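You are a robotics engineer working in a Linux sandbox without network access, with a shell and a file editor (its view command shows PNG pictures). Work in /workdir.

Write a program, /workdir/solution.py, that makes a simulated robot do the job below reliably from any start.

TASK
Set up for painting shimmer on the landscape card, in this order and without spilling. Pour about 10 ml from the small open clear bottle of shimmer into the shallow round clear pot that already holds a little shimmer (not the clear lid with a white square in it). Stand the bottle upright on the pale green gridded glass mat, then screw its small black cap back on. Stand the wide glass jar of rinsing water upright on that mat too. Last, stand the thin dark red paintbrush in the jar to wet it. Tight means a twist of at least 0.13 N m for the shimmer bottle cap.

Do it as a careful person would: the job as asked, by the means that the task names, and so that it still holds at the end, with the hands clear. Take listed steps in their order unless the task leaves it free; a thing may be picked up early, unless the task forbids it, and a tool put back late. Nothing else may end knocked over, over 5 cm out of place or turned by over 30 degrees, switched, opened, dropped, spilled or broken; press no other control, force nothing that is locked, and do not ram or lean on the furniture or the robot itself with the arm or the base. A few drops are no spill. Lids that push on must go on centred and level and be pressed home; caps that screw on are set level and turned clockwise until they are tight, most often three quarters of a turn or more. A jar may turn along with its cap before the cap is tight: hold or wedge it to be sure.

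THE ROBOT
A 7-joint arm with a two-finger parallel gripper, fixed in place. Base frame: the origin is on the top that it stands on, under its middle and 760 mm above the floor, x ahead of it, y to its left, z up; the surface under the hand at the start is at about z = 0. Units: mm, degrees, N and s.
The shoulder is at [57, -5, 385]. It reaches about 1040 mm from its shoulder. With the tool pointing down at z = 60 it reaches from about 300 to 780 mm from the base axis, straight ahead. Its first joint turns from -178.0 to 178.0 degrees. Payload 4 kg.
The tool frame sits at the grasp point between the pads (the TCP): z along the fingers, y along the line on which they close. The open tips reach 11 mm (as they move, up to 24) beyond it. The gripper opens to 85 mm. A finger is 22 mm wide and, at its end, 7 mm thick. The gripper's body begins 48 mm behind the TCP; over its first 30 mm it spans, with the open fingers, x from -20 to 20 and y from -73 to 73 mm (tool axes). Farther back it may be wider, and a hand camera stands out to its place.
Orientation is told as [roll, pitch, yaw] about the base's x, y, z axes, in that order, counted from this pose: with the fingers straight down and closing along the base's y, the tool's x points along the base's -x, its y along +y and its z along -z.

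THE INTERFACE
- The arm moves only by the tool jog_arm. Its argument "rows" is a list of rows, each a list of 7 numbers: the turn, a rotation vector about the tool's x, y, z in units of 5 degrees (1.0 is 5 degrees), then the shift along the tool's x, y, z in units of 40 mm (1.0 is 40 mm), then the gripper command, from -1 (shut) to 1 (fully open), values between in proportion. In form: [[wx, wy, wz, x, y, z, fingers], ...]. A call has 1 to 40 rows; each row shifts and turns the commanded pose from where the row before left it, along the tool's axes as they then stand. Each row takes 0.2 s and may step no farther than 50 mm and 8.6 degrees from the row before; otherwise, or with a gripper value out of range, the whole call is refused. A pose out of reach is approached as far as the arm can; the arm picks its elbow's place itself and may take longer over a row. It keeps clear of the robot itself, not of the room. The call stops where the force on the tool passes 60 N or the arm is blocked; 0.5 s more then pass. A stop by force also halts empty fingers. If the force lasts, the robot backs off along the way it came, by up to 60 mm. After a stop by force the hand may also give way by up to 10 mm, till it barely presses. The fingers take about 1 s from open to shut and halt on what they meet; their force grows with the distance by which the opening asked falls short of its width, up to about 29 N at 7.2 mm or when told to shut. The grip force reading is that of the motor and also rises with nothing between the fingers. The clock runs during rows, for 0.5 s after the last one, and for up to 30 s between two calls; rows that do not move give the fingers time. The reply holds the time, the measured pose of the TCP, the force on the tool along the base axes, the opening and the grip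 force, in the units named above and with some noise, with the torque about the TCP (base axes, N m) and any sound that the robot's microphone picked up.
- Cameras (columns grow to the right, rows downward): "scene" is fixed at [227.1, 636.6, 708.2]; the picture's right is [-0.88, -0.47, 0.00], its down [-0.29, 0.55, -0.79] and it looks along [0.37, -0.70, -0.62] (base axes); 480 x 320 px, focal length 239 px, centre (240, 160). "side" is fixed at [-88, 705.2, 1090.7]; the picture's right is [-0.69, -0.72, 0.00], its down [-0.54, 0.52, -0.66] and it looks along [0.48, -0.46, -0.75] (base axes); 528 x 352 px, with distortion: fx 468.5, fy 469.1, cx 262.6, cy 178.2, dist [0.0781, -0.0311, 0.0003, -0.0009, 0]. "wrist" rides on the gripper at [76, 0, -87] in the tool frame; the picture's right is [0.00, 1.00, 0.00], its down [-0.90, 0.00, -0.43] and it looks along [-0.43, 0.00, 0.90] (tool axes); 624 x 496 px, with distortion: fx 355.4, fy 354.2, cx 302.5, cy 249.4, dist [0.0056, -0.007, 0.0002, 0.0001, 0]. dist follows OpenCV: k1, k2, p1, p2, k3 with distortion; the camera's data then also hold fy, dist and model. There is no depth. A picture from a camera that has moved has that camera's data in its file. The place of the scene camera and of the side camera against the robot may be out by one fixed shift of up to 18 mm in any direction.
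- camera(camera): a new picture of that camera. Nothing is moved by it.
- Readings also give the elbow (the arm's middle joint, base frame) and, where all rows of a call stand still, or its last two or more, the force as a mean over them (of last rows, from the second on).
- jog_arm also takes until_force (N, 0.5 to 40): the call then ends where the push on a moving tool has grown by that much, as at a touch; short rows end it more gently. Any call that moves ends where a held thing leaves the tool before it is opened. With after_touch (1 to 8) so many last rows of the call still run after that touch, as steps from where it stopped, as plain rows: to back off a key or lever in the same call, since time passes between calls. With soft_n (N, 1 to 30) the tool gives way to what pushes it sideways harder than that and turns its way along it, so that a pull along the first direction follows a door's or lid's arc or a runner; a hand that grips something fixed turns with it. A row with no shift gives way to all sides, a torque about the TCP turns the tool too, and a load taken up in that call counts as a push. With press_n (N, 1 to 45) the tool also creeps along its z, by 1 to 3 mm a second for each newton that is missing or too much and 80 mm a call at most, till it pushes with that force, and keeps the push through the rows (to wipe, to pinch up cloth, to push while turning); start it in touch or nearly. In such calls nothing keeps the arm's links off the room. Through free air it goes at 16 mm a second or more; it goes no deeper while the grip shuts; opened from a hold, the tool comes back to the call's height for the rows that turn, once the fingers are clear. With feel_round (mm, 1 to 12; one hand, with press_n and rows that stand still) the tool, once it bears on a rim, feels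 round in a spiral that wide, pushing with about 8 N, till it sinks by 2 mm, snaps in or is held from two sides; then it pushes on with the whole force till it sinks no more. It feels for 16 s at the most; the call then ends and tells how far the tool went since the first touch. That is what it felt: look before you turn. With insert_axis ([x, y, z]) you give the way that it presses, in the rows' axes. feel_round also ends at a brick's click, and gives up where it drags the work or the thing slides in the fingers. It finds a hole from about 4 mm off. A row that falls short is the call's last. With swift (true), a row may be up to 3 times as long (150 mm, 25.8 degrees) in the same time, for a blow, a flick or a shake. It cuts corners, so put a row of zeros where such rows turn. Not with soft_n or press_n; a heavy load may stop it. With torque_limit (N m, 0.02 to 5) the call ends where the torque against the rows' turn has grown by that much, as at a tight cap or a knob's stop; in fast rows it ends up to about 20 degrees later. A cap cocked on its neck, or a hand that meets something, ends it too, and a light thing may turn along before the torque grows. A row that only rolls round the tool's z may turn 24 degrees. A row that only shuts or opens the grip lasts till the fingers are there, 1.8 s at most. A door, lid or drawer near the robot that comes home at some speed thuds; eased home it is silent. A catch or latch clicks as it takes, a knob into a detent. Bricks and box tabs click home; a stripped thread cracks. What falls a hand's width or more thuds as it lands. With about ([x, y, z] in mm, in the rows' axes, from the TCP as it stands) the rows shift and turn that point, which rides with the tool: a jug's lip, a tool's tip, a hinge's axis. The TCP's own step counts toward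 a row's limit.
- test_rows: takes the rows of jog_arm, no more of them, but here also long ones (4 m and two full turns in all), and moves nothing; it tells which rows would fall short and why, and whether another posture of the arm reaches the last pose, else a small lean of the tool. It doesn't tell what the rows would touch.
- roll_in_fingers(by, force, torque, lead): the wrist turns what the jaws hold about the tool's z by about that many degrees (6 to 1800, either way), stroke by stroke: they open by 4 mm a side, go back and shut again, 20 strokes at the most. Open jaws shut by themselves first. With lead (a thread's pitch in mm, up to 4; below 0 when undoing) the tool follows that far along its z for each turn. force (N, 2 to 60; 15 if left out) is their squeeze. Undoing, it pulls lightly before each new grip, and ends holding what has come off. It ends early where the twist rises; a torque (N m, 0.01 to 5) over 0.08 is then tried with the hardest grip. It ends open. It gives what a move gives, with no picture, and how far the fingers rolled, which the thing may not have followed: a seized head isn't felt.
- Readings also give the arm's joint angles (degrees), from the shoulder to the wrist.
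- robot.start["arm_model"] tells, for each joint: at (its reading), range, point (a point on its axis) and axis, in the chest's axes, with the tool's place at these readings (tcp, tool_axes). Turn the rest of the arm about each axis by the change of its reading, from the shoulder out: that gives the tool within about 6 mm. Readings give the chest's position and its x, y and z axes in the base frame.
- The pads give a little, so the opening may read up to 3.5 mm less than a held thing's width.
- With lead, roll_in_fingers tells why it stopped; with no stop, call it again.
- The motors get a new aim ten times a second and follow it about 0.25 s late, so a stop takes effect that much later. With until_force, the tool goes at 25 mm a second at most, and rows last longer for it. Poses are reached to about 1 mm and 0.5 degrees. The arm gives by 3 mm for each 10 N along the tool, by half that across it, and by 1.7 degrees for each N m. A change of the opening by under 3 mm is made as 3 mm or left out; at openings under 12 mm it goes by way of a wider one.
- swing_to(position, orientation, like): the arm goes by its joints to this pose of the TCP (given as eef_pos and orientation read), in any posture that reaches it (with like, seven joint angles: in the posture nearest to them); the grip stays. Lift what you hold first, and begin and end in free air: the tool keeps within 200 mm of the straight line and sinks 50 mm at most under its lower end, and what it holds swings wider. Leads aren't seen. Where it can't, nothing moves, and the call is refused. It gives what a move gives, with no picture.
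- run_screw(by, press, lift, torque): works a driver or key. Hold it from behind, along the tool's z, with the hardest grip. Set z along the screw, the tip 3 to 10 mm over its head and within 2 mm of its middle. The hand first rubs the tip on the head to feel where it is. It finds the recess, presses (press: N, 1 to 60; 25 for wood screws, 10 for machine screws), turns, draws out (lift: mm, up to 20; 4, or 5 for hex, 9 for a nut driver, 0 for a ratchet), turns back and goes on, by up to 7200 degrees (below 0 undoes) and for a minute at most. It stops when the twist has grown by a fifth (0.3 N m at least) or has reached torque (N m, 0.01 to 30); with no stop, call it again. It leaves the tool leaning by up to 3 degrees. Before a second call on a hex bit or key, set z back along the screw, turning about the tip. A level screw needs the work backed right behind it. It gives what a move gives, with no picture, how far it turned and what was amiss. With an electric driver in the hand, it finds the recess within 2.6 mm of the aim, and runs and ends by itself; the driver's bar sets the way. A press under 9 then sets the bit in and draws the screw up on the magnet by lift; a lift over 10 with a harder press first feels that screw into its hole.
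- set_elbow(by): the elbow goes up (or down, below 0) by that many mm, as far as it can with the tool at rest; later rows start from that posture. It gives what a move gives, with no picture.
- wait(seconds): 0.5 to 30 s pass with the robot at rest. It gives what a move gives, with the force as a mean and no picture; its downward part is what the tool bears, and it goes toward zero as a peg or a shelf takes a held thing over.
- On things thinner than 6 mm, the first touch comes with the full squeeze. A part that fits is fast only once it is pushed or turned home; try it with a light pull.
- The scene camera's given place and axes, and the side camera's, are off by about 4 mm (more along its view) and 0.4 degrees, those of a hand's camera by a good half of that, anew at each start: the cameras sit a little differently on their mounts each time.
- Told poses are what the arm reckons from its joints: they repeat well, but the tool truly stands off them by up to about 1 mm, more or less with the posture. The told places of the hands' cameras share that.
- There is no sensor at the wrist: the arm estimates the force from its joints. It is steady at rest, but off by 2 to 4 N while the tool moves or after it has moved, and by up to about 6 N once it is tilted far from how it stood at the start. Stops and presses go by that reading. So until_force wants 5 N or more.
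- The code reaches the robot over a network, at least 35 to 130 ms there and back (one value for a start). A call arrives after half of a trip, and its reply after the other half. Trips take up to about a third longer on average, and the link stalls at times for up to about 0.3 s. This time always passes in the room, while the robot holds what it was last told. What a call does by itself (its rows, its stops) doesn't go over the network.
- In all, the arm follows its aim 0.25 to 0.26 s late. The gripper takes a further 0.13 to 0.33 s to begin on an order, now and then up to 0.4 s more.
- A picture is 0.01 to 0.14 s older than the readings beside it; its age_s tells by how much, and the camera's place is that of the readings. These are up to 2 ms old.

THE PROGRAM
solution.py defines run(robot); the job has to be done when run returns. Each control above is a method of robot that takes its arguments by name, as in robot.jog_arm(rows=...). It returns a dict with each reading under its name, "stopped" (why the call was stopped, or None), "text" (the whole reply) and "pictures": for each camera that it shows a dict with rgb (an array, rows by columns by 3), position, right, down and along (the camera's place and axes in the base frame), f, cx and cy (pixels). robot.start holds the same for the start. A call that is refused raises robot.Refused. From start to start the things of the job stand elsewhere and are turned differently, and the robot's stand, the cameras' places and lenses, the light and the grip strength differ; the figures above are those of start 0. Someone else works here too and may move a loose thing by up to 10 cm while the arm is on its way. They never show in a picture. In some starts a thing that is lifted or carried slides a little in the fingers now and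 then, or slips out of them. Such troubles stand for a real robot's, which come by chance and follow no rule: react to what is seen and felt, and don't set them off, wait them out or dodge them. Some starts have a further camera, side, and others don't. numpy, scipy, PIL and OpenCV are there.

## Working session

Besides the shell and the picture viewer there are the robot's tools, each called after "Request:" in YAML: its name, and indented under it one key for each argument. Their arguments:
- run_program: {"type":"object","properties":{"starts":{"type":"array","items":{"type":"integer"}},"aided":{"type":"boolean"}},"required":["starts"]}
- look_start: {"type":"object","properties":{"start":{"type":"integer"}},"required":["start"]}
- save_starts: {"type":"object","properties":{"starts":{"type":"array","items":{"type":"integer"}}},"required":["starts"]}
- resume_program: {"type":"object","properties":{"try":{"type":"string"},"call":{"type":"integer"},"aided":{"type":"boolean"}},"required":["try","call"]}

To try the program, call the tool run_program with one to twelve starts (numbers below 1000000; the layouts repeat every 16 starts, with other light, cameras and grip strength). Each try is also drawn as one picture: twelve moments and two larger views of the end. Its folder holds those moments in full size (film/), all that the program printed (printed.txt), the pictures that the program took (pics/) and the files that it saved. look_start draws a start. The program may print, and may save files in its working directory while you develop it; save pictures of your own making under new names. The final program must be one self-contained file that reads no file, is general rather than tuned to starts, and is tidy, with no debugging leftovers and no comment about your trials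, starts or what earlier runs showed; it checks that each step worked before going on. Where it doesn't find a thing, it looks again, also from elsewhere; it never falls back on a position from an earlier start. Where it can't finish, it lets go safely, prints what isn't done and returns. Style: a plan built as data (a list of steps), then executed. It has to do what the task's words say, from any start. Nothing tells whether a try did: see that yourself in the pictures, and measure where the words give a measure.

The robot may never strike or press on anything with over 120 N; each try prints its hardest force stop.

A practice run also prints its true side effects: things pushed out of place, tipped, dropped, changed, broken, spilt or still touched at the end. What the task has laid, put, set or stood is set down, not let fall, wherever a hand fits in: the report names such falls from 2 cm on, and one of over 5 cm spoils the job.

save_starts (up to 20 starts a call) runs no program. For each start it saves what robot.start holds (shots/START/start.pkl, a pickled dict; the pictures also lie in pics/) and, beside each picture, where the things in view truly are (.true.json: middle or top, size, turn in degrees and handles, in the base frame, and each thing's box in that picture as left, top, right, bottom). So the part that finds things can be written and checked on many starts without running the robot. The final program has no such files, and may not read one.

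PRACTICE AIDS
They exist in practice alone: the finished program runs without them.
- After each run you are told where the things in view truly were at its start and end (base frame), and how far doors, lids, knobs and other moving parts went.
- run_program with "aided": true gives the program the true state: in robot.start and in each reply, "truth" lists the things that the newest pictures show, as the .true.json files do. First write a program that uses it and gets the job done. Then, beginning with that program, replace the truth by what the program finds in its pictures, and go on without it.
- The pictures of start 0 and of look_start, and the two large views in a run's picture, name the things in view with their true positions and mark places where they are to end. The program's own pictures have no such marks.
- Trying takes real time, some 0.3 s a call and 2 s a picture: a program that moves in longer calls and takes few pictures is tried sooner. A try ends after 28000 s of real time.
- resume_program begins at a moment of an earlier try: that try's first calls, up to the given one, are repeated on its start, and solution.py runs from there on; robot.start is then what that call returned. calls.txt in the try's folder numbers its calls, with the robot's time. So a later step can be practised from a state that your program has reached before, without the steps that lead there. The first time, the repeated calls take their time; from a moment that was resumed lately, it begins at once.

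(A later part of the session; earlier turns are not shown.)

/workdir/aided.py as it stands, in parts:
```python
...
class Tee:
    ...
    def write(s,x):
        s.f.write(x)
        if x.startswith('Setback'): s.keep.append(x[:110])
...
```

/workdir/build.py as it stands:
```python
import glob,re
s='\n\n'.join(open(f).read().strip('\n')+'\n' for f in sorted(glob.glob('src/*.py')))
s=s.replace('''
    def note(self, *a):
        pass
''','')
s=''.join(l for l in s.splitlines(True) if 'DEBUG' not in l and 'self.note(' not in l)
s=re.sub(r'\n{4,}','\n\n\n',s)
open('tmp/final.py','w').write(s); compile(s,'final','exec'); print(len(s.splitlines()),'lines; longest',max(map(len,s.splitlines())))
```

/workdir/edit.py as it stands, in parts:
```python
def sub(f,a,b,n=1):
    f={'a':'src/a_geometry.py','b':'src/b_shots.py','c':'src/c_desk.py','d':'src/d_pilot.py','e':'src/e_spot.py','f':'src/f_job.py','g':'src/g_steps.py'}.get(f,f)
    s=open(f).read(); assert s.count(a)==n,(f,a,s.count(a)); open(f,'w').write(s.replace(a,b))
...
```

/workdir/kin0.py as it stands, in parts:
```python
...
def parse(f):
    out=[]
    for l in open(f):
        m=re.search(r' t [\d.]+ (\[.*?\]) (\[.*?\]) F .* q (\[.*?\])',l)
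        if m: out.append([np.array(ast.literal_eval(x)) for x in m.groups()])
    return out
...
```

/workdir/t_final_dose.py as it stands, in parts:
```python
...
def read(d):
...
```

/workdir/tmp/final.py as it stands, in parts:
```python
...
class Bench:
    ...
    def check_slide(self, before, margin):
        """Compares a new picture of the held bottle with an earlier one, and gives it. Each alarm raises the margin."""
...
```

```bash
cd /workdir && cat src/f_job.py
```

```text
# ---------------------------------------------------------------- handling

STANDOFF = 85.0
LIFTS, LEAST_LIFT, DROOP = (14.0, 36.0, 55.0, 90.0, 130.0), 20.0, 10.0
STRAY = 130.0


def side_grips(thing, base, height, leans, short=0.0):
    """Leaning grips round an upright thing, from the robot's side first; a lean below 0 has the camera underneath.

    A grip is a heading and a pose in the thing's frame.
    """
    outward = heading_of(thing.foot - base)
    choices = sorted(itertools.product(range(-120, 121, 10), enumerate(leans)), key=lambda c: abs(c[0]) + 25 * c[1][0])
    return [(outward + swing, backed(hand_pose(height * UP, 180.0 * (lean < 0), lean), short))
            for swing, (_, lean) in choices]


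def pouring_grips(bottle, base):
    return side_grips(bottle, base, 25, (55, 45, 63), short=5)


def bottle_grips(bottle, base):
    """Grips for just carrying the bottle; the last ones are steep, for a bottle that is hemmed in."""
    return pouring_grips(bottle, base) + side_grips(bottle, base, 40, (30, 12))


def jar_grips(jar, base):
    return side_grips(jar, base, 58, (35, 20, -20, 48, -35, 60))


def cap_grips(cap, base):
    """Grips from above; the last ones lean inwards, for a cap close to the robot."""
    outward, point = heading_of(cap.foot - base), (fingertip(2 * cap.radius) + 2.5) * UP
    return ([(outward + swing, hand_pose(point, 0.0)) for swing in (0, 180, 60, -60, 120, -120)]
            + [(outward + swing, hand_pose(point + 0.12 * abs(lean) * UP, 0.0, lean))
               for swing, lean in ((180, 8), (0, -8), (180, 15), (0, -15))])


def brush_grips(brush, base):
    """Grips from above on the handle; the last ones lean inwards, for a brush close to the robot."""
    sideways = along(heading_of(brush.foot - base) + 90 - brush.heading)
    return [(brush.heading, frame([reach - brush.length / 2, 0, 0], turn(lean * sideways))
             @ hand_pose((fingertip(20) - brush.radius + 3) * UP, 0.0))
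            for lean in (0, 5, 9) for reach in (118, 130, 108)]


class Bench:
    """The robot at the desk: it looks for things, takes them up and sets them down.

    A goal is a list of poses that a held thing is to go through. `grasp` is the held thing's pose in the tool frame.
    """

    def __init__(self, robot):
        self.robot, self.arm = robot, Arm(robot)
        self.bottle = Round("shimmer bottle", BOTTLE_RADIUS, BOTTLE_HEIGHT, BOTTLE, 16.0, ((51.5, 18.5), (61.5, 9.2)))
        self.cap = Round("cap", 13.0, 14.0, CAP)
        self.pot = Round("shimmer pot", 33.0, 19.0, POT)
        self.jar = Round("rinsing jar", 35.0, 74.0, JAR, 34.0)
        self.brush = Brush("red paintbrush", 2.5, 178.0)
        self.handle = Round("space that the brush's handle takes up over the jar", 95.0, 150.0)
        self.things = [self.bottle, self.cap, self.pot, self.jar, self.brush]
        self.pilot = Pilot(self.arm, [*self.things, self.handle])
        self.mount, self.desk, self.missed = np.eye(4), None, []
        self.held, self.grasp, self.opening, self.slides = None, None, 85.0, 0

    # Looking

    def shoot(self):
        shot = Shot(self.robot.camera(camera="wrist")["pictures"]["wrist"], self.arm.pose, self.arm.gap)
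        shot.camera = shot.told @ self.mount
        return shot

    def views(self, sights):
        """Pictures along those of the lines of sight (target, azimuth, slant, distance) that the hand can take."""
        return [self.shoot() for sight in sights if self.pilot.visit(viewing_poses(*sight))]

    def sweep(self, mat, offset=0.0):
        """Pictures of the mat and of the desk all round it."""
        bearing = self.pilot.bearing + offset
        over = [(mat.centre, bearing + swing, slant, distance)
                for swing, slant, distance in ((-110, 20, 400), (0, 15, 300), (110, 20, 400))]
        around = [(mat.centre + 380 * along(azimuth), azimuth, 28, 480) for azimuth in bearing + np.arange(135, -181, -45)]
        return self.views(over + [sight for sight in around if apart(sight[0], self.arm.chain.foot) > 200])

    def survey(self):
        """Finds the mat and the things of the job, and maps what else stands on the desk."""
        base = self.arm.chain.foot
        pictures = self.robot.start["pictures"]
        shots = [Shot(picture) for name, picture in pictures.items() if name != "wrist"]
        if "wrist" in pictures and self.arm.reading is self.robot.start:
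            shots.append(Shot(pictures["wrist"], self.arm.pose, self.arm.gap))
        mat = find_mat(shots, base, 900) or find_mat(
            self.views([(base + 520 * along(bearing), bearing, 15, 520) for bearing in (0, 35, 70, -35)]), base, 900)
        if mat:
            self.arm.chain.lane = at_height(mat.centre - base, 0.0)
            shots = self.sweep(mat)
            self.mount = camera_mount(shots)
            for shot in shots:
                shot.camera = shot.told @ self.mount
            mat = find_mat(shots, mat.centre, 400)
        if not mat:
            raise Setback("the mat is not in sight")
        self.desk = Desk(shots, mat, base)
        for thing in self.things:
            self.spot(thing, shots, mat.centre, 600)
        self.chart(shots)
        self.pilot.desk = self.desk

    def chart(self, shots):
        things = [thing for thing in self.things if thing.foot is not None]
        for shot in shots:
            self.desk.add(shot, things)
        self.desk.carve(things)

    def spot(self, thing, shots, around, reach):
        """Tells whether pictures show a thing within reach of a point, and notes where."""
        if isinstance(thing, Round):
            found = find_round(shots, thing.looks, self.desk, around, reach)
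            if found is not None:
                thing.foot = found
        else:
            found = find_brush(shots, self.desk, around, reach, self.desk.mat.floor(around) + thing.radius)
            if found is not None:
                thing.foot, thing.heading = at_height(found[0], self.desk.mat.floor(found[0])), found[1]
        return found is not None

    def close_views(self, thing, distances=(250, 330)):
        """Two slanting pictures of a tall thing, or a steep one of a low thing, from where the arm gets to easily."""
        target, mat = thing.foot + thing.radius * UP, self.desk.mat
        inward = heading_of(thing.foot - mat.centre) if mat.inside(thing.foot) < -20 else self.pilot.bearing
        shots, taken = [], []
        for direct, distance in ((True, distances[0]), *((False, distance) for distance in distances)):
            for swing in (-50, 50, -25, 25, 0, -90, 90):
                if len(shots) <= thing.tall and all(abs(swing - other) > 40 for other in taken):
                    if self.pilot.visit(viewing_poses(target, inward + swing, 38 if thing.tall else 18, distance), direct):
                        shots.append(self.shoot())
                        taken.append(swing)
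        return shots

    def searches(self, thing):
        """Ever wider searches, each as its pictures and the circle that they cover."""
        if thing.foot is not None:
            last, bearing = thing.foot, heading_of(thing.foot - self.desk.base)
            for swings, distance in (((-70, 70), 330), ((-130, 0, 130), 400)):
                yield self.views([(last, bearing + swing, 22, distance) for swing in swings]), last, 2 * STRAY
        for offset in (22, -11):
            yield self.sweep(self.desk.mat, offset), self.desk.mat.centre, 600

    def find(self, thing):
        """Looks closely at a thing, unless that has just been done; searches for it if it is not where it was."""
        searches = self.searches(thing)
        for _ in range(8):
            if thing.shots is None and thing.foot is not None:
                last, shots = thing.foot, self.close_views(thing)
                if self.spot(thing, shots, last, 30):
                    thing.shots = shots
                    if self.desk.mat.inside(thing.foot) < 0:
                        self.chart(shots)
                elif self.spot(thing, shots, last, STRAY):
                    continue
            if thing.shots is not None:
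                return
            if not any(self.spot(thing, *search) for search in searches):
                break
        raise Trouble(f"the {thing.name} is not in sight")

    def miss(self, thing, guess):
        """Breaks off to look for a thing afresh. One that was missed in this very place before is just hard to see there."""
        if not any(other is thing and apart(thing.foot, place) < 3 for other, place in self.missed):
            self.missed.append((thing, thing.foot))
            thing.foot, thing.shots = guess, None
            raise Setback(f"the {thing.name} is not to be seen in its place")

    # Taking hold

    def errands(self, thing, start, grasp, goals, lifts=LIFTS):
        """Ways to carry a thing to each goal that is clear, the lowest first.

        A way is two lists of tool poses: from the lift to above the goal, and those of the goal and a retreat.
        """
        shell, gap, sag = thing.shell(), 2 * thing.radius, thing.sag
        load = placed(grasp, np.vstack([shell, shell[shell[:, 2] == 0] - sag * UP]))
        lowest = min(placed(start @ grasp, shell), key=lambda point: point[2])
        grounded = shifted(start, (self.desk.mat.floor(lowest) - lowest[2]) * UP)
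        first = raised(start, grounded[2, 3] + max(LIFTS[0] + sag, LEAST_LIFT))

        def passable(*stops):
            return self.pilot.passable([first, *route(stops[0], stops, 20)], gap, 2.5 * MARGIN, thing, load)

        def via(corner, above, short):
            """From a corner on to `short` of the goal, and only there up to its height."""
            near = shifted(above, short * along(heading_of(corner[:3, 3] - above[:3, 3])))
            return [corner, shifted(near, (corner[2, 3] - near[2, 3]) * UP), near, above]

        def roomy(goal):
            """Whether the hand has room at a goal; where a tall thing is stood, also to open and draw back."""
            if not thing.tall or (goal[-1] @ grasp)[2, 3] > 2 * MAT_TOP:
                return self.pilot.clearance(route(goal[0], goal), gap, thing).min() >= MARGIN
            path = route(goal[0], [*goal, backed(goal[-1], STANDOFF)], 15)
            return self.pilot.clearance(path, min(gap + 28, 85), thing).min() >= 2 * MARGIN

        goals = list(itertools.islice(filter(roomy, ([pose @ np.linalg.inv(grasp) for pose in goal] for goal in goals)), 20))
        for lift in lifts if goals else ():
            lifted = shifted(grounded, max(lift + sag, LEAST_LIFT) * UP)
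            corners = [lifted] + [shifted(lifted, far * along(h)) for far in (80, 160) for h in range(0, 360, 30)]
            knee = lifted if passable(first, lifted) else first
            corners = [corner for corner in corners if passable(first, knee, corner)]
            for goal in goals:
                above = raised(goal[0], lifted[2, 3])
                corners.sort(key=lambda c: 1.05 * apart(c[:3, 3], start[:3, 3]) + apart(c[:3, 3], above[:3, 3]))
                ways = (via(corner, above, short) for corner in corners for short in (0, 70, 140))
                way = passable(above) and next((way for way in ways if passable(way[1]) and passable(*way)), None)
                if way:
                    yield [knee, *way], [*goal, backed(goal[-1], STANDOFF / 2)]

    def plan_grip(self, thing, grips, opening, goals):
        """The first grip that serves a goal, by preference with room round it and a low carry; and the way to it."""
        chain = self.arm.chain
        for need, lifts in ((3 * MARGIN, LIFTS[:1]), (MARGIN, LIFTS[:1]), (MARGIN, LIFTS[1:]), (0.0, LIFTS)):
            for thing.heading, grip in grips:
                hand = thing.pose @ grip
                approach = route(backed(hand, STANDOFF), [hand], 12)
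                if self.pilot.clearance(approach, opening, thing).min() < need or not len(chain.postures(hand)):
                    continue
                errands = itertools.islice(self.errands(thing, hand, np.linalg.inv(grip), goals(), lifts), 12)
                paths = [np.concatenate([approach[3::3], route(hand, way + goal)]) for way, goal in errands]
                way = paths and self.pilot.way(backed(hand, STANDOFF),
                                               lambda q: np.max([chain.follow(q, path, ROOM)[1] for path in paths], 0))
                if way:
                    return grip, way
        raise Cramped(f"there is no safe grip on the {thing.name}")

    def reach_for(self, thing, grips, opening, goals):
        """Brings the open fingers round a thing, with a last look on the way."""
        self.find(thing)
        grip, way = self.plan_grip(thing, grips(thing, self.desk.base), opening, goals)
        self.pilot.take(way)
        thing.shots, heading = None, thing.heading
        if not self.spot(thing, [self.shoot()], thing.foot, 8):
            self.miss(thing, thing.foot)
        if abs(wrap(thing.heading - heading)) > 10:
            raise Setback(f"the {thing.name} has been turned")
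        self.opening, hand = opening, thing.pose @ grip
        self.arm.grip(opening)
        self.arm.move(backed(hand, 25))
        if self.arm.jog(route(self.arm.aim, [hand], 5), until_force=10):
            raise Setback(f"the fingers met something at the {thing.name}")

    def shut_on(self, thing):
        self.arm.grip(0)
        self.held, self.grasp = thing, np.linalg.inv(self.arm.pose) @ thing.pose
        self.grasp[1, 3] = 0.0
        self.check_hold()

    @property
    def laden(self):
        """Whether the fingers grip something, be it only by its rim."""
        return self.held is not None and self.arm.gap > 1.5 and self.arm.reading["grip_force"] > 4

    @property
    def holding(self):
        return self.laden and -3.5 < self.arm.gap - 2 * self.held.radius < 2

    def check_hold(self):
        if not self.holding:
            raise Setback(f"the {self.held.name} is not firmly in the fingers")

    def check_slide(self, before, margin):
        """Compares a new picture of the held bottle with an earlier one, and gives it. Each alarm raises the margin."""
        shot = self.shoot()
        moved = neck_moved(before, shot, self.grasp)
        self.note("neck", margin, moved)
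        if moved > margin + 0.01 * self.slides:
            self.slides += 1
            raise Setback("the bottle has slid in the fingers")
        return shot

    def follow_brush(self):
        """By how much more than planned the held brush's handle stands out in a picture; corrects the grasp to suit."""
        slide = handle_end(self.shoot(), self.arm.pose @ self.grasp) - self.brush.length / 2
        self.note("brush", slide)
        slide *= abs(slide) > 8
        self.grasp = self.grasp @ frame([slide, 0, 0])
        return slide

    # Carrying and setting down

    def tool_for(self, pose):
        """The tool pose that puts the held thing at this pose."""
        return pose @ np.linalg.inv(self.grasp)

    def carry(self, goals, watch=True):
        """Carries the held thing to above the start of a goal that the arm can work through; gives that goal.

        A jar that slips falls clear of the fingers, but the bottle would be dragged along, so it goes in short stages.
        """
        start, best = self.arm.pose, (-5.0, None, None)
        for count, (way, goal) in enumerate(self.errands(self.held, start, self.grasp, goals)):
            room = self.arm.chain.follow(self.arm.joints[None], route(start, way + goal), -5)[1][0]
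            if room > best[0] and self.arm.manages(way + goal):
                best = room, way, goal
            if best[0] > 1.5 * ROOM - count:
                break
        _, way, goal = best
        if way is None:
            raise Setback(f"there is no safe way for the {self.held.name}")
        path, stage = route(way[0], way[1:], 12, 4), 3 if self.held is self.bottle else 40
        before = self.shoot() if watch and self.held is self.bottle else None
        for part in (route(self.arm.aim, way[:1], 6), *(path[k:k + stage] for k in range(0, len(path), stage))):
            self.arm.move(*part)
            self.check_hold()
            if before:
                self.check_slide(before, 0.08)
            if watch and self.held is self.brush and self.follow_brush():
                raise Setback("the brush sits wrongly in the fingers")
        return [pose @ self.grasp for pose in goal[:-1]]

    def bring(self, goals, target):
        """Carries the held thing to the start of a goal, and makes sure from there that its target has stayed put."""
        goal, last, looks = self.carry(goals()), target.foot, target.looks
        self.arm.move(self.tool_for(goal[0]), step=8)
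        shot = self.shoot()
        shot.hide(placed(self.arm.pose @ self.grasp, self.held.shell(1)))
        _, match = fit_edges([shot], looks.edges, frame(last), np.eye(3)[:2], 3)
        self.note("bring", target.name, match)
        seen = None if match > 0.85 else find_round([shot], looks, self.desk, last, STRAY if match < looks.least else 20)
        if seen is not None and apart(seen, last) > 6:
            self.miss(target, seen)
        elif match < 0.8 * looks.least:
            self.miss(target, last)
        return goal

    def places(self, thing, within, near, nearness):
        """Free spots for a round thing within an area, the best first; `nearness` weighs a short way against room."""
        desk, fits = self.desk, within > thing.radius + 10
        cells = desk.grid[fits] + MAT_TOP * (desk.inside[fits, None] > 0) * UP
        busy = ndimage.binary_closing(ndimage.binary_opening(desk.covered & (desk.inside > 0), disc(2)), disc(4))
        others = [other for other in self.things if other is not thing and other.foot is not None]
        slack = np.min([CELL * ndimage.distance_transform_edt(~busy)[fits],
                        *(other.distance(cells) - 6 for other in others)], 0) - thing.radius
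        merit = np.minimum(slack, 30) + np.minimum(within[fits] - thing.radius, 25) - nearness * apart(cells, near)
        merit -= np.maximum(np.abs(apart(cells, desk.base) - 500) - 100, 0) / 4
        for other in others:
            if other is not self.pot:
                merit -= np.maximum(thing.radius + 105 - apart(cells, other.foot), 0)
        merit[slack < 4] = -np.inf
        while np.isfinite(merit).any():
            best = cells[merit.argmax()]
            merit[apart(cells, best) < 50] = -np.inf
            yield best

    def stands(self, thing, near, nearness=0.04):
        """Goals that stand a thing on the mat, turning it as little as will do. If it is early, the desk comes first."""
        aside = itertools.islice(self.places(thing, self.desk.plain, near, nearness + 0.1), 3 * thing.early)
        for place in (*aside, *itertools.islice(self.places(thing, self.desk.inside, near, nearness), 5)):
            for swing in (0, 40, -40, 90, -90):
                pose = frame(place, turn((thing.heading + swing) * UP))
                yield [shifted(pose, 15 * UP), pose]

    def set_down(self, goals, watch=True):
        """Carries the held thing to a goal, lowers it until it touches, and lets go."""
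        thing, pose = self.held, self.carry(goals, watch)[-1]
        if not self.arm.feel(self.tool_for(pose), 14 + DROOP):
            raise Setback(f"the {thing.name} did not meet the surface")
        self.check_hold()
        self.let_go()

    def stand(self, thing, grips, opening, landmark):
        """Takes a thing up and stands it in a free spot, by preference near a landmark."""
        self.reach_for(thing, grips, opening, lambda: self.stands(thing, landmark.foot))
        self.shut_on(thing)
        self.set_down(self.stands(thing, landmark.foot))

    def let_go(self):
        """Opens the fingers and draws them back, noting where to look for what they held."""
        if self.held is not None:
            place = (self.arm.pose @ self.grasp)[:3, 3]
            self.held.foot, self.held = at_height(place, self.desk.mat.floor(place)), None
        self.arm.grip(self.opening)
        self.arm.jog(route(self.arm.aim, [backed(self.arm.pose, STANDOFF)], 15))
        self.arm.grip(85)
        self.opening = 85.0

    def rests(self, thing):
        """Goals for getting rid of the held thing: back in its place or, for a tall thing, in any nearer one."""
        goals, here = [[shifted(thing.pose, 15 * UP), thing.pose]], self.arm.pose @ self.grasp
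        if thing.tall:
            thing.heading = heading_of(here[:3, 0])
            goals += self.stands(thing, here[:3, 3], 0.6)
        return sorted(goals, key=lambda goal: (thing.early and goal[-1][2, 3] > 0, apart(goal[-1][:3, 3], here[:3, 3])))

    def recover(self):
        """Gets the hand empty and clear after a setback, setting down what it still holds.

        The bottle may have slid right down to the surface, so it is carried higher than before.
        """
        self.arm.wait(1)
        self.arm.aim = self.arm.pose
        if self.holding:
            self.arm.jog(route(self.arm.aim, [shifted(self.arm.aim, 6 * UP)], 3))
            self.grasp = self.grasp @ frame(-DROOP * (self.held is self.bottle) * UP)
            with contextlib.suppress(Setback):
                return self.set_down(self.rests(self.held), watch=False)
        if self.laden:
            self.arm.feel(shifted(self.arm.pose, -self.arm.pose[2, 3] * UP), 0)
        if self.arm.pose[2, 3] < CRUISE - 20 or self.arm.opening < 85:
            self.let_go()
```

```bash
cd /workdir && cat src/g_steps.py
```

```text
# ---------------------------------------------------------------- the job

DOSE, HELD_BACK, SHORTFALL, EXCESS, SETTLING = 10.0, 1.5, 1.2, 2.5, 3.0
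LEVEL_PER_ML = 1000 / (np.pi * BORE ** 2)
CAP_BORE, CAP_SEAT, THREAD_SINK, CAP_GRIP = 9.7, 66.0, 3.0, 25.5
HOOK_TILT, HOOK_DEPTH = 22.0, 2.3
CAP_PRESS, GIVE = 45.0, 10.0


def tilt_for(level):
    """The tilt at which the bottle keeps back shimmer up to this level."""
    return float(np.interp(level, [8.0, 16.0, 22.5, 28.6, 33.3, 52.0], [98.5, 91.2, 86.8, 82.7, 79.5, 68.2]))


def pouring_pose(bottle, pot, heading, tilt):
    """The bottle tilted towards a heading, just clear of the pot: upright it is beside it, and then its lip comes over it."""
    pose = frame(pot.foot - np.interp(tilt, [0, 55], [78, 6]) * along(heading), turn(heading * UP) @ turn([0, tilt, 0]))
    pose = pose @ frame([-bottle.radius_at(bottle.height), 0, -bottle.height])
    shell = placed(pose, bottle.shell())
    beside = np.interp(tilt, [0, 55], [16, 4])
    under = pot.foot[2] + np.interp(apart(shell, pot.foot) - pot.radius, [8, 20], [pot.height, beside])
    return shifted(pose, (np.max(under - shell[:, 2]) + 11) * UP)


def hooked(rim, tilt, side, z):
    """The cap over the bottle's rim, tipped about one edge of its mouth; `side` and `z` shift that edge."""
    return rim @ frame([0, CAP_BORE + side, z], turn([-tilt, 0, 0])) @ frame([0, -CAP_BORE, 0])


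def brush_pose(brush, jar, heading, lean, tip):
    """The brush with its bristles at `tip` (ahead, up) from the jar's foot, leaning towards the heading."""
    pose = frame(jar.foot + tip[0] * along(heading) + tip[1] * UP, turn(heading * UP) @ turn([0, lean - 90, 0]))
    return pose @ frame([brush.length / 2, 0, 0])


class Job(Bench):
    """The steps of the task, and the checks that tell whether each is done."""

    def __init__(self, robot):
        super().__init__(robot)
        self.level = self.level_wanted = self.level_aimed = None
        self.poured = self.cap_seated = self.cap_tight = False

    def surveyed(self):
        return self.pilot.desk is not None

    def on_mat(self, thing):
        self.find(thing)
        return self.desk.mat.inside(thing.foot) > thing.radius

    # The shimmer

    def dose_poured(self):
        """Reads the level in the bottle, and tells whether it has gone down by the dose since it was first read.

        Nothing can be poured back, so the first pour aims short; each next one aims lower by most of what is missing.
        """
        self.find(self.bottle)
        self.level = liquid_level(self.bottle.shots, self.bottle.foot)
        if self.level is None:
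            self.level = liquid_level(self.close_views(self.bottle, (200, 290)), self.bottle.foot)
        if self.level is None:
            raise Trouble("the level of the shimmer cannot be seen")
        if self.level_wanted is None:
            self.level_wanted = self.level - DOSE * LEVEL_PER_ML
            self.level_aimed = self.level_wanted + HELD_BACK * LEVEL_PER_ML
        if self.poured:
            self.level_aimed -= 0.85 * min(self.level - self.level_wanted, 3.5)
            self.poured = False
        missing = (self.level - self.level_wanted) / LEVEL_PER_ML
        self.bottle.early = missing > DOSE / 3
        self.note("level", self.level, "poured", DOSE - missing)
        if missing < SHORTFALL:
            print(f"{DOSE - missing:.1f} ml have left the bottle" + (", which is too much." if missing < -EXCESS else "."))
        return missing < SHORTFALL

    def pours(self):
        outward, last = heading_of(self.pot.foot - self.desk.base), tilt_for(self.level_aimed) + 3
        for heading in sorted(outward + np.arange(-150, 151, 30), key=lambda h: abs(wrap(h - self.bottle.heading))):
            yield [pouring_pose(self.bottle, self.pot, heading, tilt) for tilt in (0, 30, 55, 70, last)]

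    def pour(self):
        """Tilts the bottle to where it keeps back just what is to stay in it, lets it run, and stands it down again.

        If it cannot be taken straight to the pot from where it stands, it is first moved nearer.
        """
        bottle, pot, arm = self.bottle, self.pot, self.arm
        self.find(pot)
        try:
            self.reach_for(bottle, pouring_grips, 65, self.pours)
        except Cramped:
            return self.stand(bottle, bottle_grips, 65, pot)
        self.shut_on(bottle)
        shot = self.shoot()
        heading = heading_of(self.bring(self.pours, pot)[0][:3, 0])

        def tilt_to(last, swivel):
            now = np.degrees(np.arccos(min(1.0, (arm.pose @ self.grasp)[2, 2])))
            tilts = np.linspace(now, last, int(abs(last - now) / swivel) + 2)[1:]
            arm.move(*(self.tool_for(pouring_pose(bottle, pot, heading, tilt)) for tilt in tilts))
            self.check_hold()

        shot = self.check_slide(shot, 0.04)
        brim, last = tilt_for(self.level) - 4, tilt_for(self.level_aimed)
        try:
            for tilts, swivel in ((np.linspace(0, brim, 7), 3.5), (np.linspace(brim, last, 4), 0.6)):
                for tilt in tilts[1:]:
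                    tilt_to(tilt, swivel)
                    shot = self.check_slide(shot, 0.04)
            self.note("tilt", tilt_for(self.level_aimed), np.degrees(np.arccos((arm.pose @ self.grasp)[2, 2])))
            arm.wait(SETTLING)
            self.poured = True
        finally:
            if self.holding:
                tilt_to(0.0, 3.5)
        self.check_hold()
        bottle.heading = heading
        self.set_down(self.stands(bottle, pot.foot))

    def bottle_on_mat(self):
        return self.on_mat(self.bottle)

    def stand_bottle(self):
        self.stand(self.bottle, bottle_grips, 65, self.bottle)

    # The cap

    def cap_places(self):
        for swing in (0, 60, -60, 120, -120, 180):
            rim = frame(self.bottle.foot + self.bottle.height * UP, turn((self.cap.heading + swing) * UP))
            yield [rim @ frame([-28, 0, 16]), hooked(rim, 0, 0, 16), hooked(rim, HOOK_TILT, 0, 16)]

    def seat_cap(self):
        """Lowers the cap over the neck. If it lands on the rim, hooks one side of it over the neck and levels it there."""
        bottle, cap, arm = self.bottle, self.cap, self.arm
        self.find(bottle)
        self.reach_for(cap, cap_grips, 50, self.cap_places)
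        self.shut_on(cap)
        level = self.bring(self.cap_places, bottle)[0][:3, :3]
        bottle.shots = None

        def tool(ahead, *hook):
            return self.tool_for(hooked(frame(bottle.foot + bottle.height * UP, level) @ frame([ahead, 0, 0]), *hook))

        try:
            arm.move(tool(0, 0, 0, 14), step=6)
            arm.feel(tool(0, 0, 0, 0), 22, 1.5)
            for ahead in (0, 2.2, -2.2, 0, 4, -4, None):
                if self.cap_went_over():
                    cap.foot, self.held, self.cap_seated = (arm.pose @ self.grasp)[:3, 3], None, True
                    return arm.grip(45)
                if ahead is None:
                    raise Setback("the cap did not go over the neck")
                arm.jog(route(arm.aim, [raised(arm.aim, tool(ahead, 0, 0, 7)[2, 3]), tool(ahead, HOOK_TILT, 3, 3)], 6, 4))
                hook = [tool(ahead, tilt, side, -HOOK_DEPTH) for tilt, side in ((HOOK_TILT, 3), (HOOK_TILT, -2), (0, -2))]
                arm.jog(route(arm.aim, hook, 1.5, 3))
                arm.feel(tool(ahead / 2, 0, 0, 0), 22, 1.5)
        except Setback:
            arm.jog(route(arm.aim, [shifted(arm.aim, 24 * UP)], 6))
            raise

    def cap_went_over(self):
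        """Whether the held cap rests over the neck rather than on the rim; corrects the grasp to suit.

        The cap may have slid in the fingers, upwards most easily, so the height felt is weighed against its picture.
        """
        self.check_hold()
        shot, felt, guesses = self.shoot(), self.arm.pose @ self.grasp, []
        for height in (CAP_SEAT, self.bottle.height):
            rise = self.bottle.foot[2] + height - felt[2, 3]
            slide = cap_slide(shot, shifted(felt, rise * UP))
            guesses.append((np.hypot(slide / 1.5, max(rise / 5, -rise / 1.5)), height, slide, rise))
        self.note("cap", (felt[:3, 3] - self.bottle.foot).round(1), np.round(guesses, 1).tolist())
        _, height, slide, rise = min(guesses)
        self.grasp = self.grasp @ frame([slide, 0, rise])
        return height == CAP_SEAT

    def screw_cap(self):
        """Runs the cap down its thread, while bearing on the bottle so that it stays still, and then tightens it."""
        bottle, cap, arm = self.bottle, self.cap, self.arm
        bottle.shots, self.opening = None, 45.0
        for strokes in (2, 1):
            arm.grip(45)
            height = bottle.foot[2] + CAP_SEAT + CAP_GRIP
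            arm.move(hand_pose(at_height(cap.foot, height), heading_of(arm.aim[:3, 0])), step=15)
            arm.wind_up()
            shot, heading = self.shoot(), heading_of(arm.aim[:3, 0])
            self.note("cap off", cap_slide(shot, frame(cap.foot, turn(heading * UP))))
            cap.foot = cap.foot + np.clip(cap_slide(shot, frame(cap.foot, turn(heading * UP))), -3, 3) * along(heading)
            arm.move(hand_pose(at_height(cap.foot, arm.aim[2, 3]), heading))
            arm.grip(0)
            if not -3.5 < arm.gap - 2 * cap.radius < 1:
                raise Setback("the cap does not sit level on the bottle")
            for _ in range(strokes):
                arm.press(12, 150)
            arm.ease()
            cap.foot = at_height(arm.pose[:3, 3], bottle.foot[2] + CAP_SEAT - THREAD_SINK)
        arm.grip(45)
        arm.move(shifted(arm.aim, 22 * UP), step=10)
        arm.wind_up()
        tight = self.tighten_cap()
        self.let_go()
        if not tight:
            raise Setback("the cap is not tight yet")
        bottle.foot, cap.foot = at_height(cap.foot, bottle.foot[2]), None
        bottle.height, self.cap_tight = CAP_SEAT - THREAD_SINK + cap.height, True

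    def tighten_cap(self):
        """Twists the cap's top under the fingertips, pressing so hard that the mat holds the bottle until it is tight.

        Tells whether it came to that: the cap is down, and the bottle gives way to the twist.
        """
        arm, turned, top = self.arm, 0.0, self.cap.foot[2] + self.cap.height + fingertip(0)
        arm.grip(0)
        touched = arm.feel(shifted(arm.aim, (top - arm.aim[2, 3]) * UP), 9)
        self.note("cap top", arm.pose[2, 3] - self.bottle.foot[2], arm.gap)
        if touched and abs(arm.pose[2, 3] - top) < 2.2:
            arm.press(20)
            arm.press(CAP_PRESS)
            arm.press(CAP_PRESS, 40, 4)
            shots = [self.shoot()]
            while turned < GIVE and len(shots) < 4:
                arm.press(CAP_PRESS, 40, 4)
                shots.append(self.shoot())
                turned += label_turn(*shots[-2:], at_height(arm.pose[:3, 3], self.bottle.foot[2]))
                self.note("turned", turned, arm.gap)
            arm.press(20)
            arm.ease()
        arm.jog(route(arm.aim, [backed(arm.aim, 10)], 5))
        return turned >= GIVE

    def cap_on_neck(self):
        return self.cap_seated

    def bottle_closed(self):
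        if self.cap_tight and not self.on_mat(self.bottle):
            raise Trouble("the bottle has left the mat")
        return self.cap_tight

    # The jar and the brush

    def jar_on_mat(self):
        return self.on_mat(self.jar)

    def stand_jar(self):
        self.stand(self.jar, jar_grips, 85, self.jar)

    def dip(self, heading):
        """Level short of the jar, upright over it, down into it, and leaning on its rim."""
        return [brush_pose(self.brush, self.jar, heading, lean, tip)
                for lean, tip in ((90, (-178, 96)), (14, (-8, 104)), (14, (-8, 30)), (27, (-8, 7)))]

    def dips(self):
        outward = heading_of(self.jar.foot - self.desk.base)
        return [self.dip(outward + swing) for swing in (0, 30, -30, 60, -60, 90, -90, 120, -120)]

    def wet_brush(self):
        brush, jar, arm = self.brush, self.jar, self.arm
        self.find(brush)
        self.handle.foot = None
        self.find(jar)
        self.reach_for(brush, brush_grips, 22, self.dips)
        arm.feel(shifted(arm.aim, -3 * UP), 4)
        arm.jog(2 * [shifted(arm.pose, -1.2 * UP)])
        self.shut_on(brush)
        dip = self.dip(heading_of(self.bring(self.dips, jar)[0][:3, 0]))
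        try:
            self.lower_brush(*dip[1:])
        finally:
            self.handle.foot = None if self.holding else jar.foot
        self.opening = 30.0
        self.let_go()

    def lower_brush(self, upright, lowered, leaning):
        """Stands the held brush in the jar. If it has slid down in the fingers, it is in already and goes on down."""
        arm = self.arm
        arm.move(self.tool_for(upright), step=12, swivel=5)
        self.check_hold()
        if self.follow_brush() > 0:
            raise Setback("the brush sits wrongly in the fingers")
        try:
            arm.move(self.tool_for(lowered), step=10)
            arm.move(self.tool_for(leaning), step=4, swivel=2)
        except Setback:
            arm.jog(route(arm.aim, [self.tool_for(lowered), self.tool_for(upright)], 10, 4))
            raise
        arm.grip(22)

    def brush_in_jar(self):
        """Looks for the handle over the jar's rim, from farther off than usual so as to keep clear of it."""
        if self.handle.foot is None:
            return False
        shots = self.close_views(self.jar, (330, 400))
        return self.spot(self.jar, shots, self.jar.foot, 30) and leans_in_jar(shots, self.desk, self.jar.foot)

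    def note(self, *a):
        pass


ATTEMPTS = 9

PLAN = [
    ("look over the desk", Job.survey, Job.surveyed),
    ("pour about 10 ml of shimmer into the pot", Job.pour, Job.dose_poured),
    ("stand the bottle on the mat", Job.stand_bottle, Job.bottle_on_mat),
    ("set the cap on the bottle", Job.seat_cap, Job.cap_on_neck),
    ("screw the cap tight", Job.screw_cap, Job.bottle_closed),
    ("stand the jar on the mat", Job.stand_jar, Job.jar_on_mat),
    ("stand the brush in the jar", Job.wet_brush, Job.brush_in_jar),
]


def perform(job, action, done):
    """Carries out a step until its check passes, freeing the hand after each setback."""
    for attempt in range(ATTEMPTS + 1):
        try:
            if done(job):
                return
            if attempt < ATTEMPTS:
                action(job)
        except Setback as setback:
            print(f"Setback: {setback}.")
            with contextlib.suppress(Setback):
                job.recover()
    raise Trouble(f"it did not work in {ATTEMPTS} attempts")


def run(robot):
    job = Job(robot)
    for number, (name, action, done) in enumerate(PLAN):
        try:
            perform(job, action, done)
        except Exception as trouble:
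                job.recover()
            print(f"Could not {name}: {trouble}.")
            print("Not done:", "; ".join(step[0] for step in PLAN[number:]))
            return
        print(f"Done: {name}.")
```

```bash
cd /workdir && cat src/0_head.py && cat edit.py && python - <<'E'
from edit import *
sub('f',"self.held, self.grasp, self.opening, self.slides = None, None, 85.0, 0","self.held, self.grasp, self.opening, self.alarms = None, None, 85.0, []")
sub('f',"""        if moved > margin + 0.01 * self.slides:
            self.slides += 1
""","""        if moved > margin + 0.01 * self.alarms.count(margin):
            self.alarms.append(margin)
""")
sub('f',"self.check_slide(before, 0.08)","self.check_slide(before, CARRYING_MARGIN)")
sub('f',"STRAY = 130.0\n","STRAY = 130.0\nCARRYING_MARGIN, POURING_MARGIN = 0.08, 0.033\n")
s=open('src/g_steps.py').read()
s=s.replace("self.check_slide(shot, 0.04)","self.check_slide(shot, POURING_MARGIN)")
open('src/g_steps.py','w').write(s)
E
python build.py && cp tmp/final.py solution.py && grep -n "note\|DEBUG\|truth\|slides" solution.py; awk 'length>125' solution.py | wc -l; wc -l solution.py; python -m pyflakes solution.py 2>/dev/null | head; python -c "import ast;ast.parse(open('solution.py').read())"
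```

```text
import contextlib
import functools
import itertools
from dataclasses import dataclass

import cv2
import numpy as np
from scipy import ndimage, optimize
from scipy.spatial.transform import Rotation


def sub(f,a,b,n=1):
    f={'a':'src/a_geometry.py','b':'src/b_shots.py','c':'src/c_desk.py','d':'src/d_pilot.py','e':'src/e_spot.py','f':'src/f_job.py','g':'src/g_steps.py'}.get(f,f)
    s=open(f).read(); assert s.count(a)==n,(f,a,s.count(a)); open(f,'w').write(s.replace(a,b))
def cut(f,a,b,new):
    "replaces from a up to (not including) b"
    f={'a':'src/a_geometry.py','b':'src/b_shots.py','c':'src/c_desk.py','d':'src/d_pilot.py','e':'src/e_spot.py','f':'src/f_job.py','g':'src/g_steps.py'}.get(f,f)
    s=open(f).read(); assert s.count(a)==1,(f,a,s.count(a)); i=s.index(a); j=s.index(b,i+1) if b else len(s); open(f,'w').write(s[:i]+new+s[j:])
1802 lines; longest 126
1011:    slides = np.stack(np.meshgrid(np.arange(-12.0, 12.1, 0.5), 0.0, np.arange(-28.0, 12.1)), -1).reshape(-1, 3)
1014:    def edges(shot, slides):
1015:        points = placed(shot.tool @ grasp, mouth.reshape(-1, 3) + slides[:, None])
1017:        steps = np.tanh(np.abs(np.gradient(tones.reshape(len(slides), *mouth.shape[:2]), axis=1)) / 0.03)
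1018:        return unit((steps - steps.mean(1, keepdims=True)).reshape(len(slides), -1) + 1e-9)
1020:    likeness = edges(after, slides) @ edges(before, np.zeros((1, 3)))[0]
1021:    slight = (np.abs(slides) <= [1.5, 0.0, 2.0]).all(1)
1027:    slides = np.arange(-9.0, 9.0, 0.1)
1029:    inner, outer = (shot.sample(placed(pose, points + slides[:, None, None] * [1, 0, 0] + side * normals),
1031:    return slides[np.minimum(outer - inner, 1.0).mean(1).argmax()]
1182:        """Tells whether pictures show a thing within reach of a point, and notes where."""
3
1802 solution.py
```

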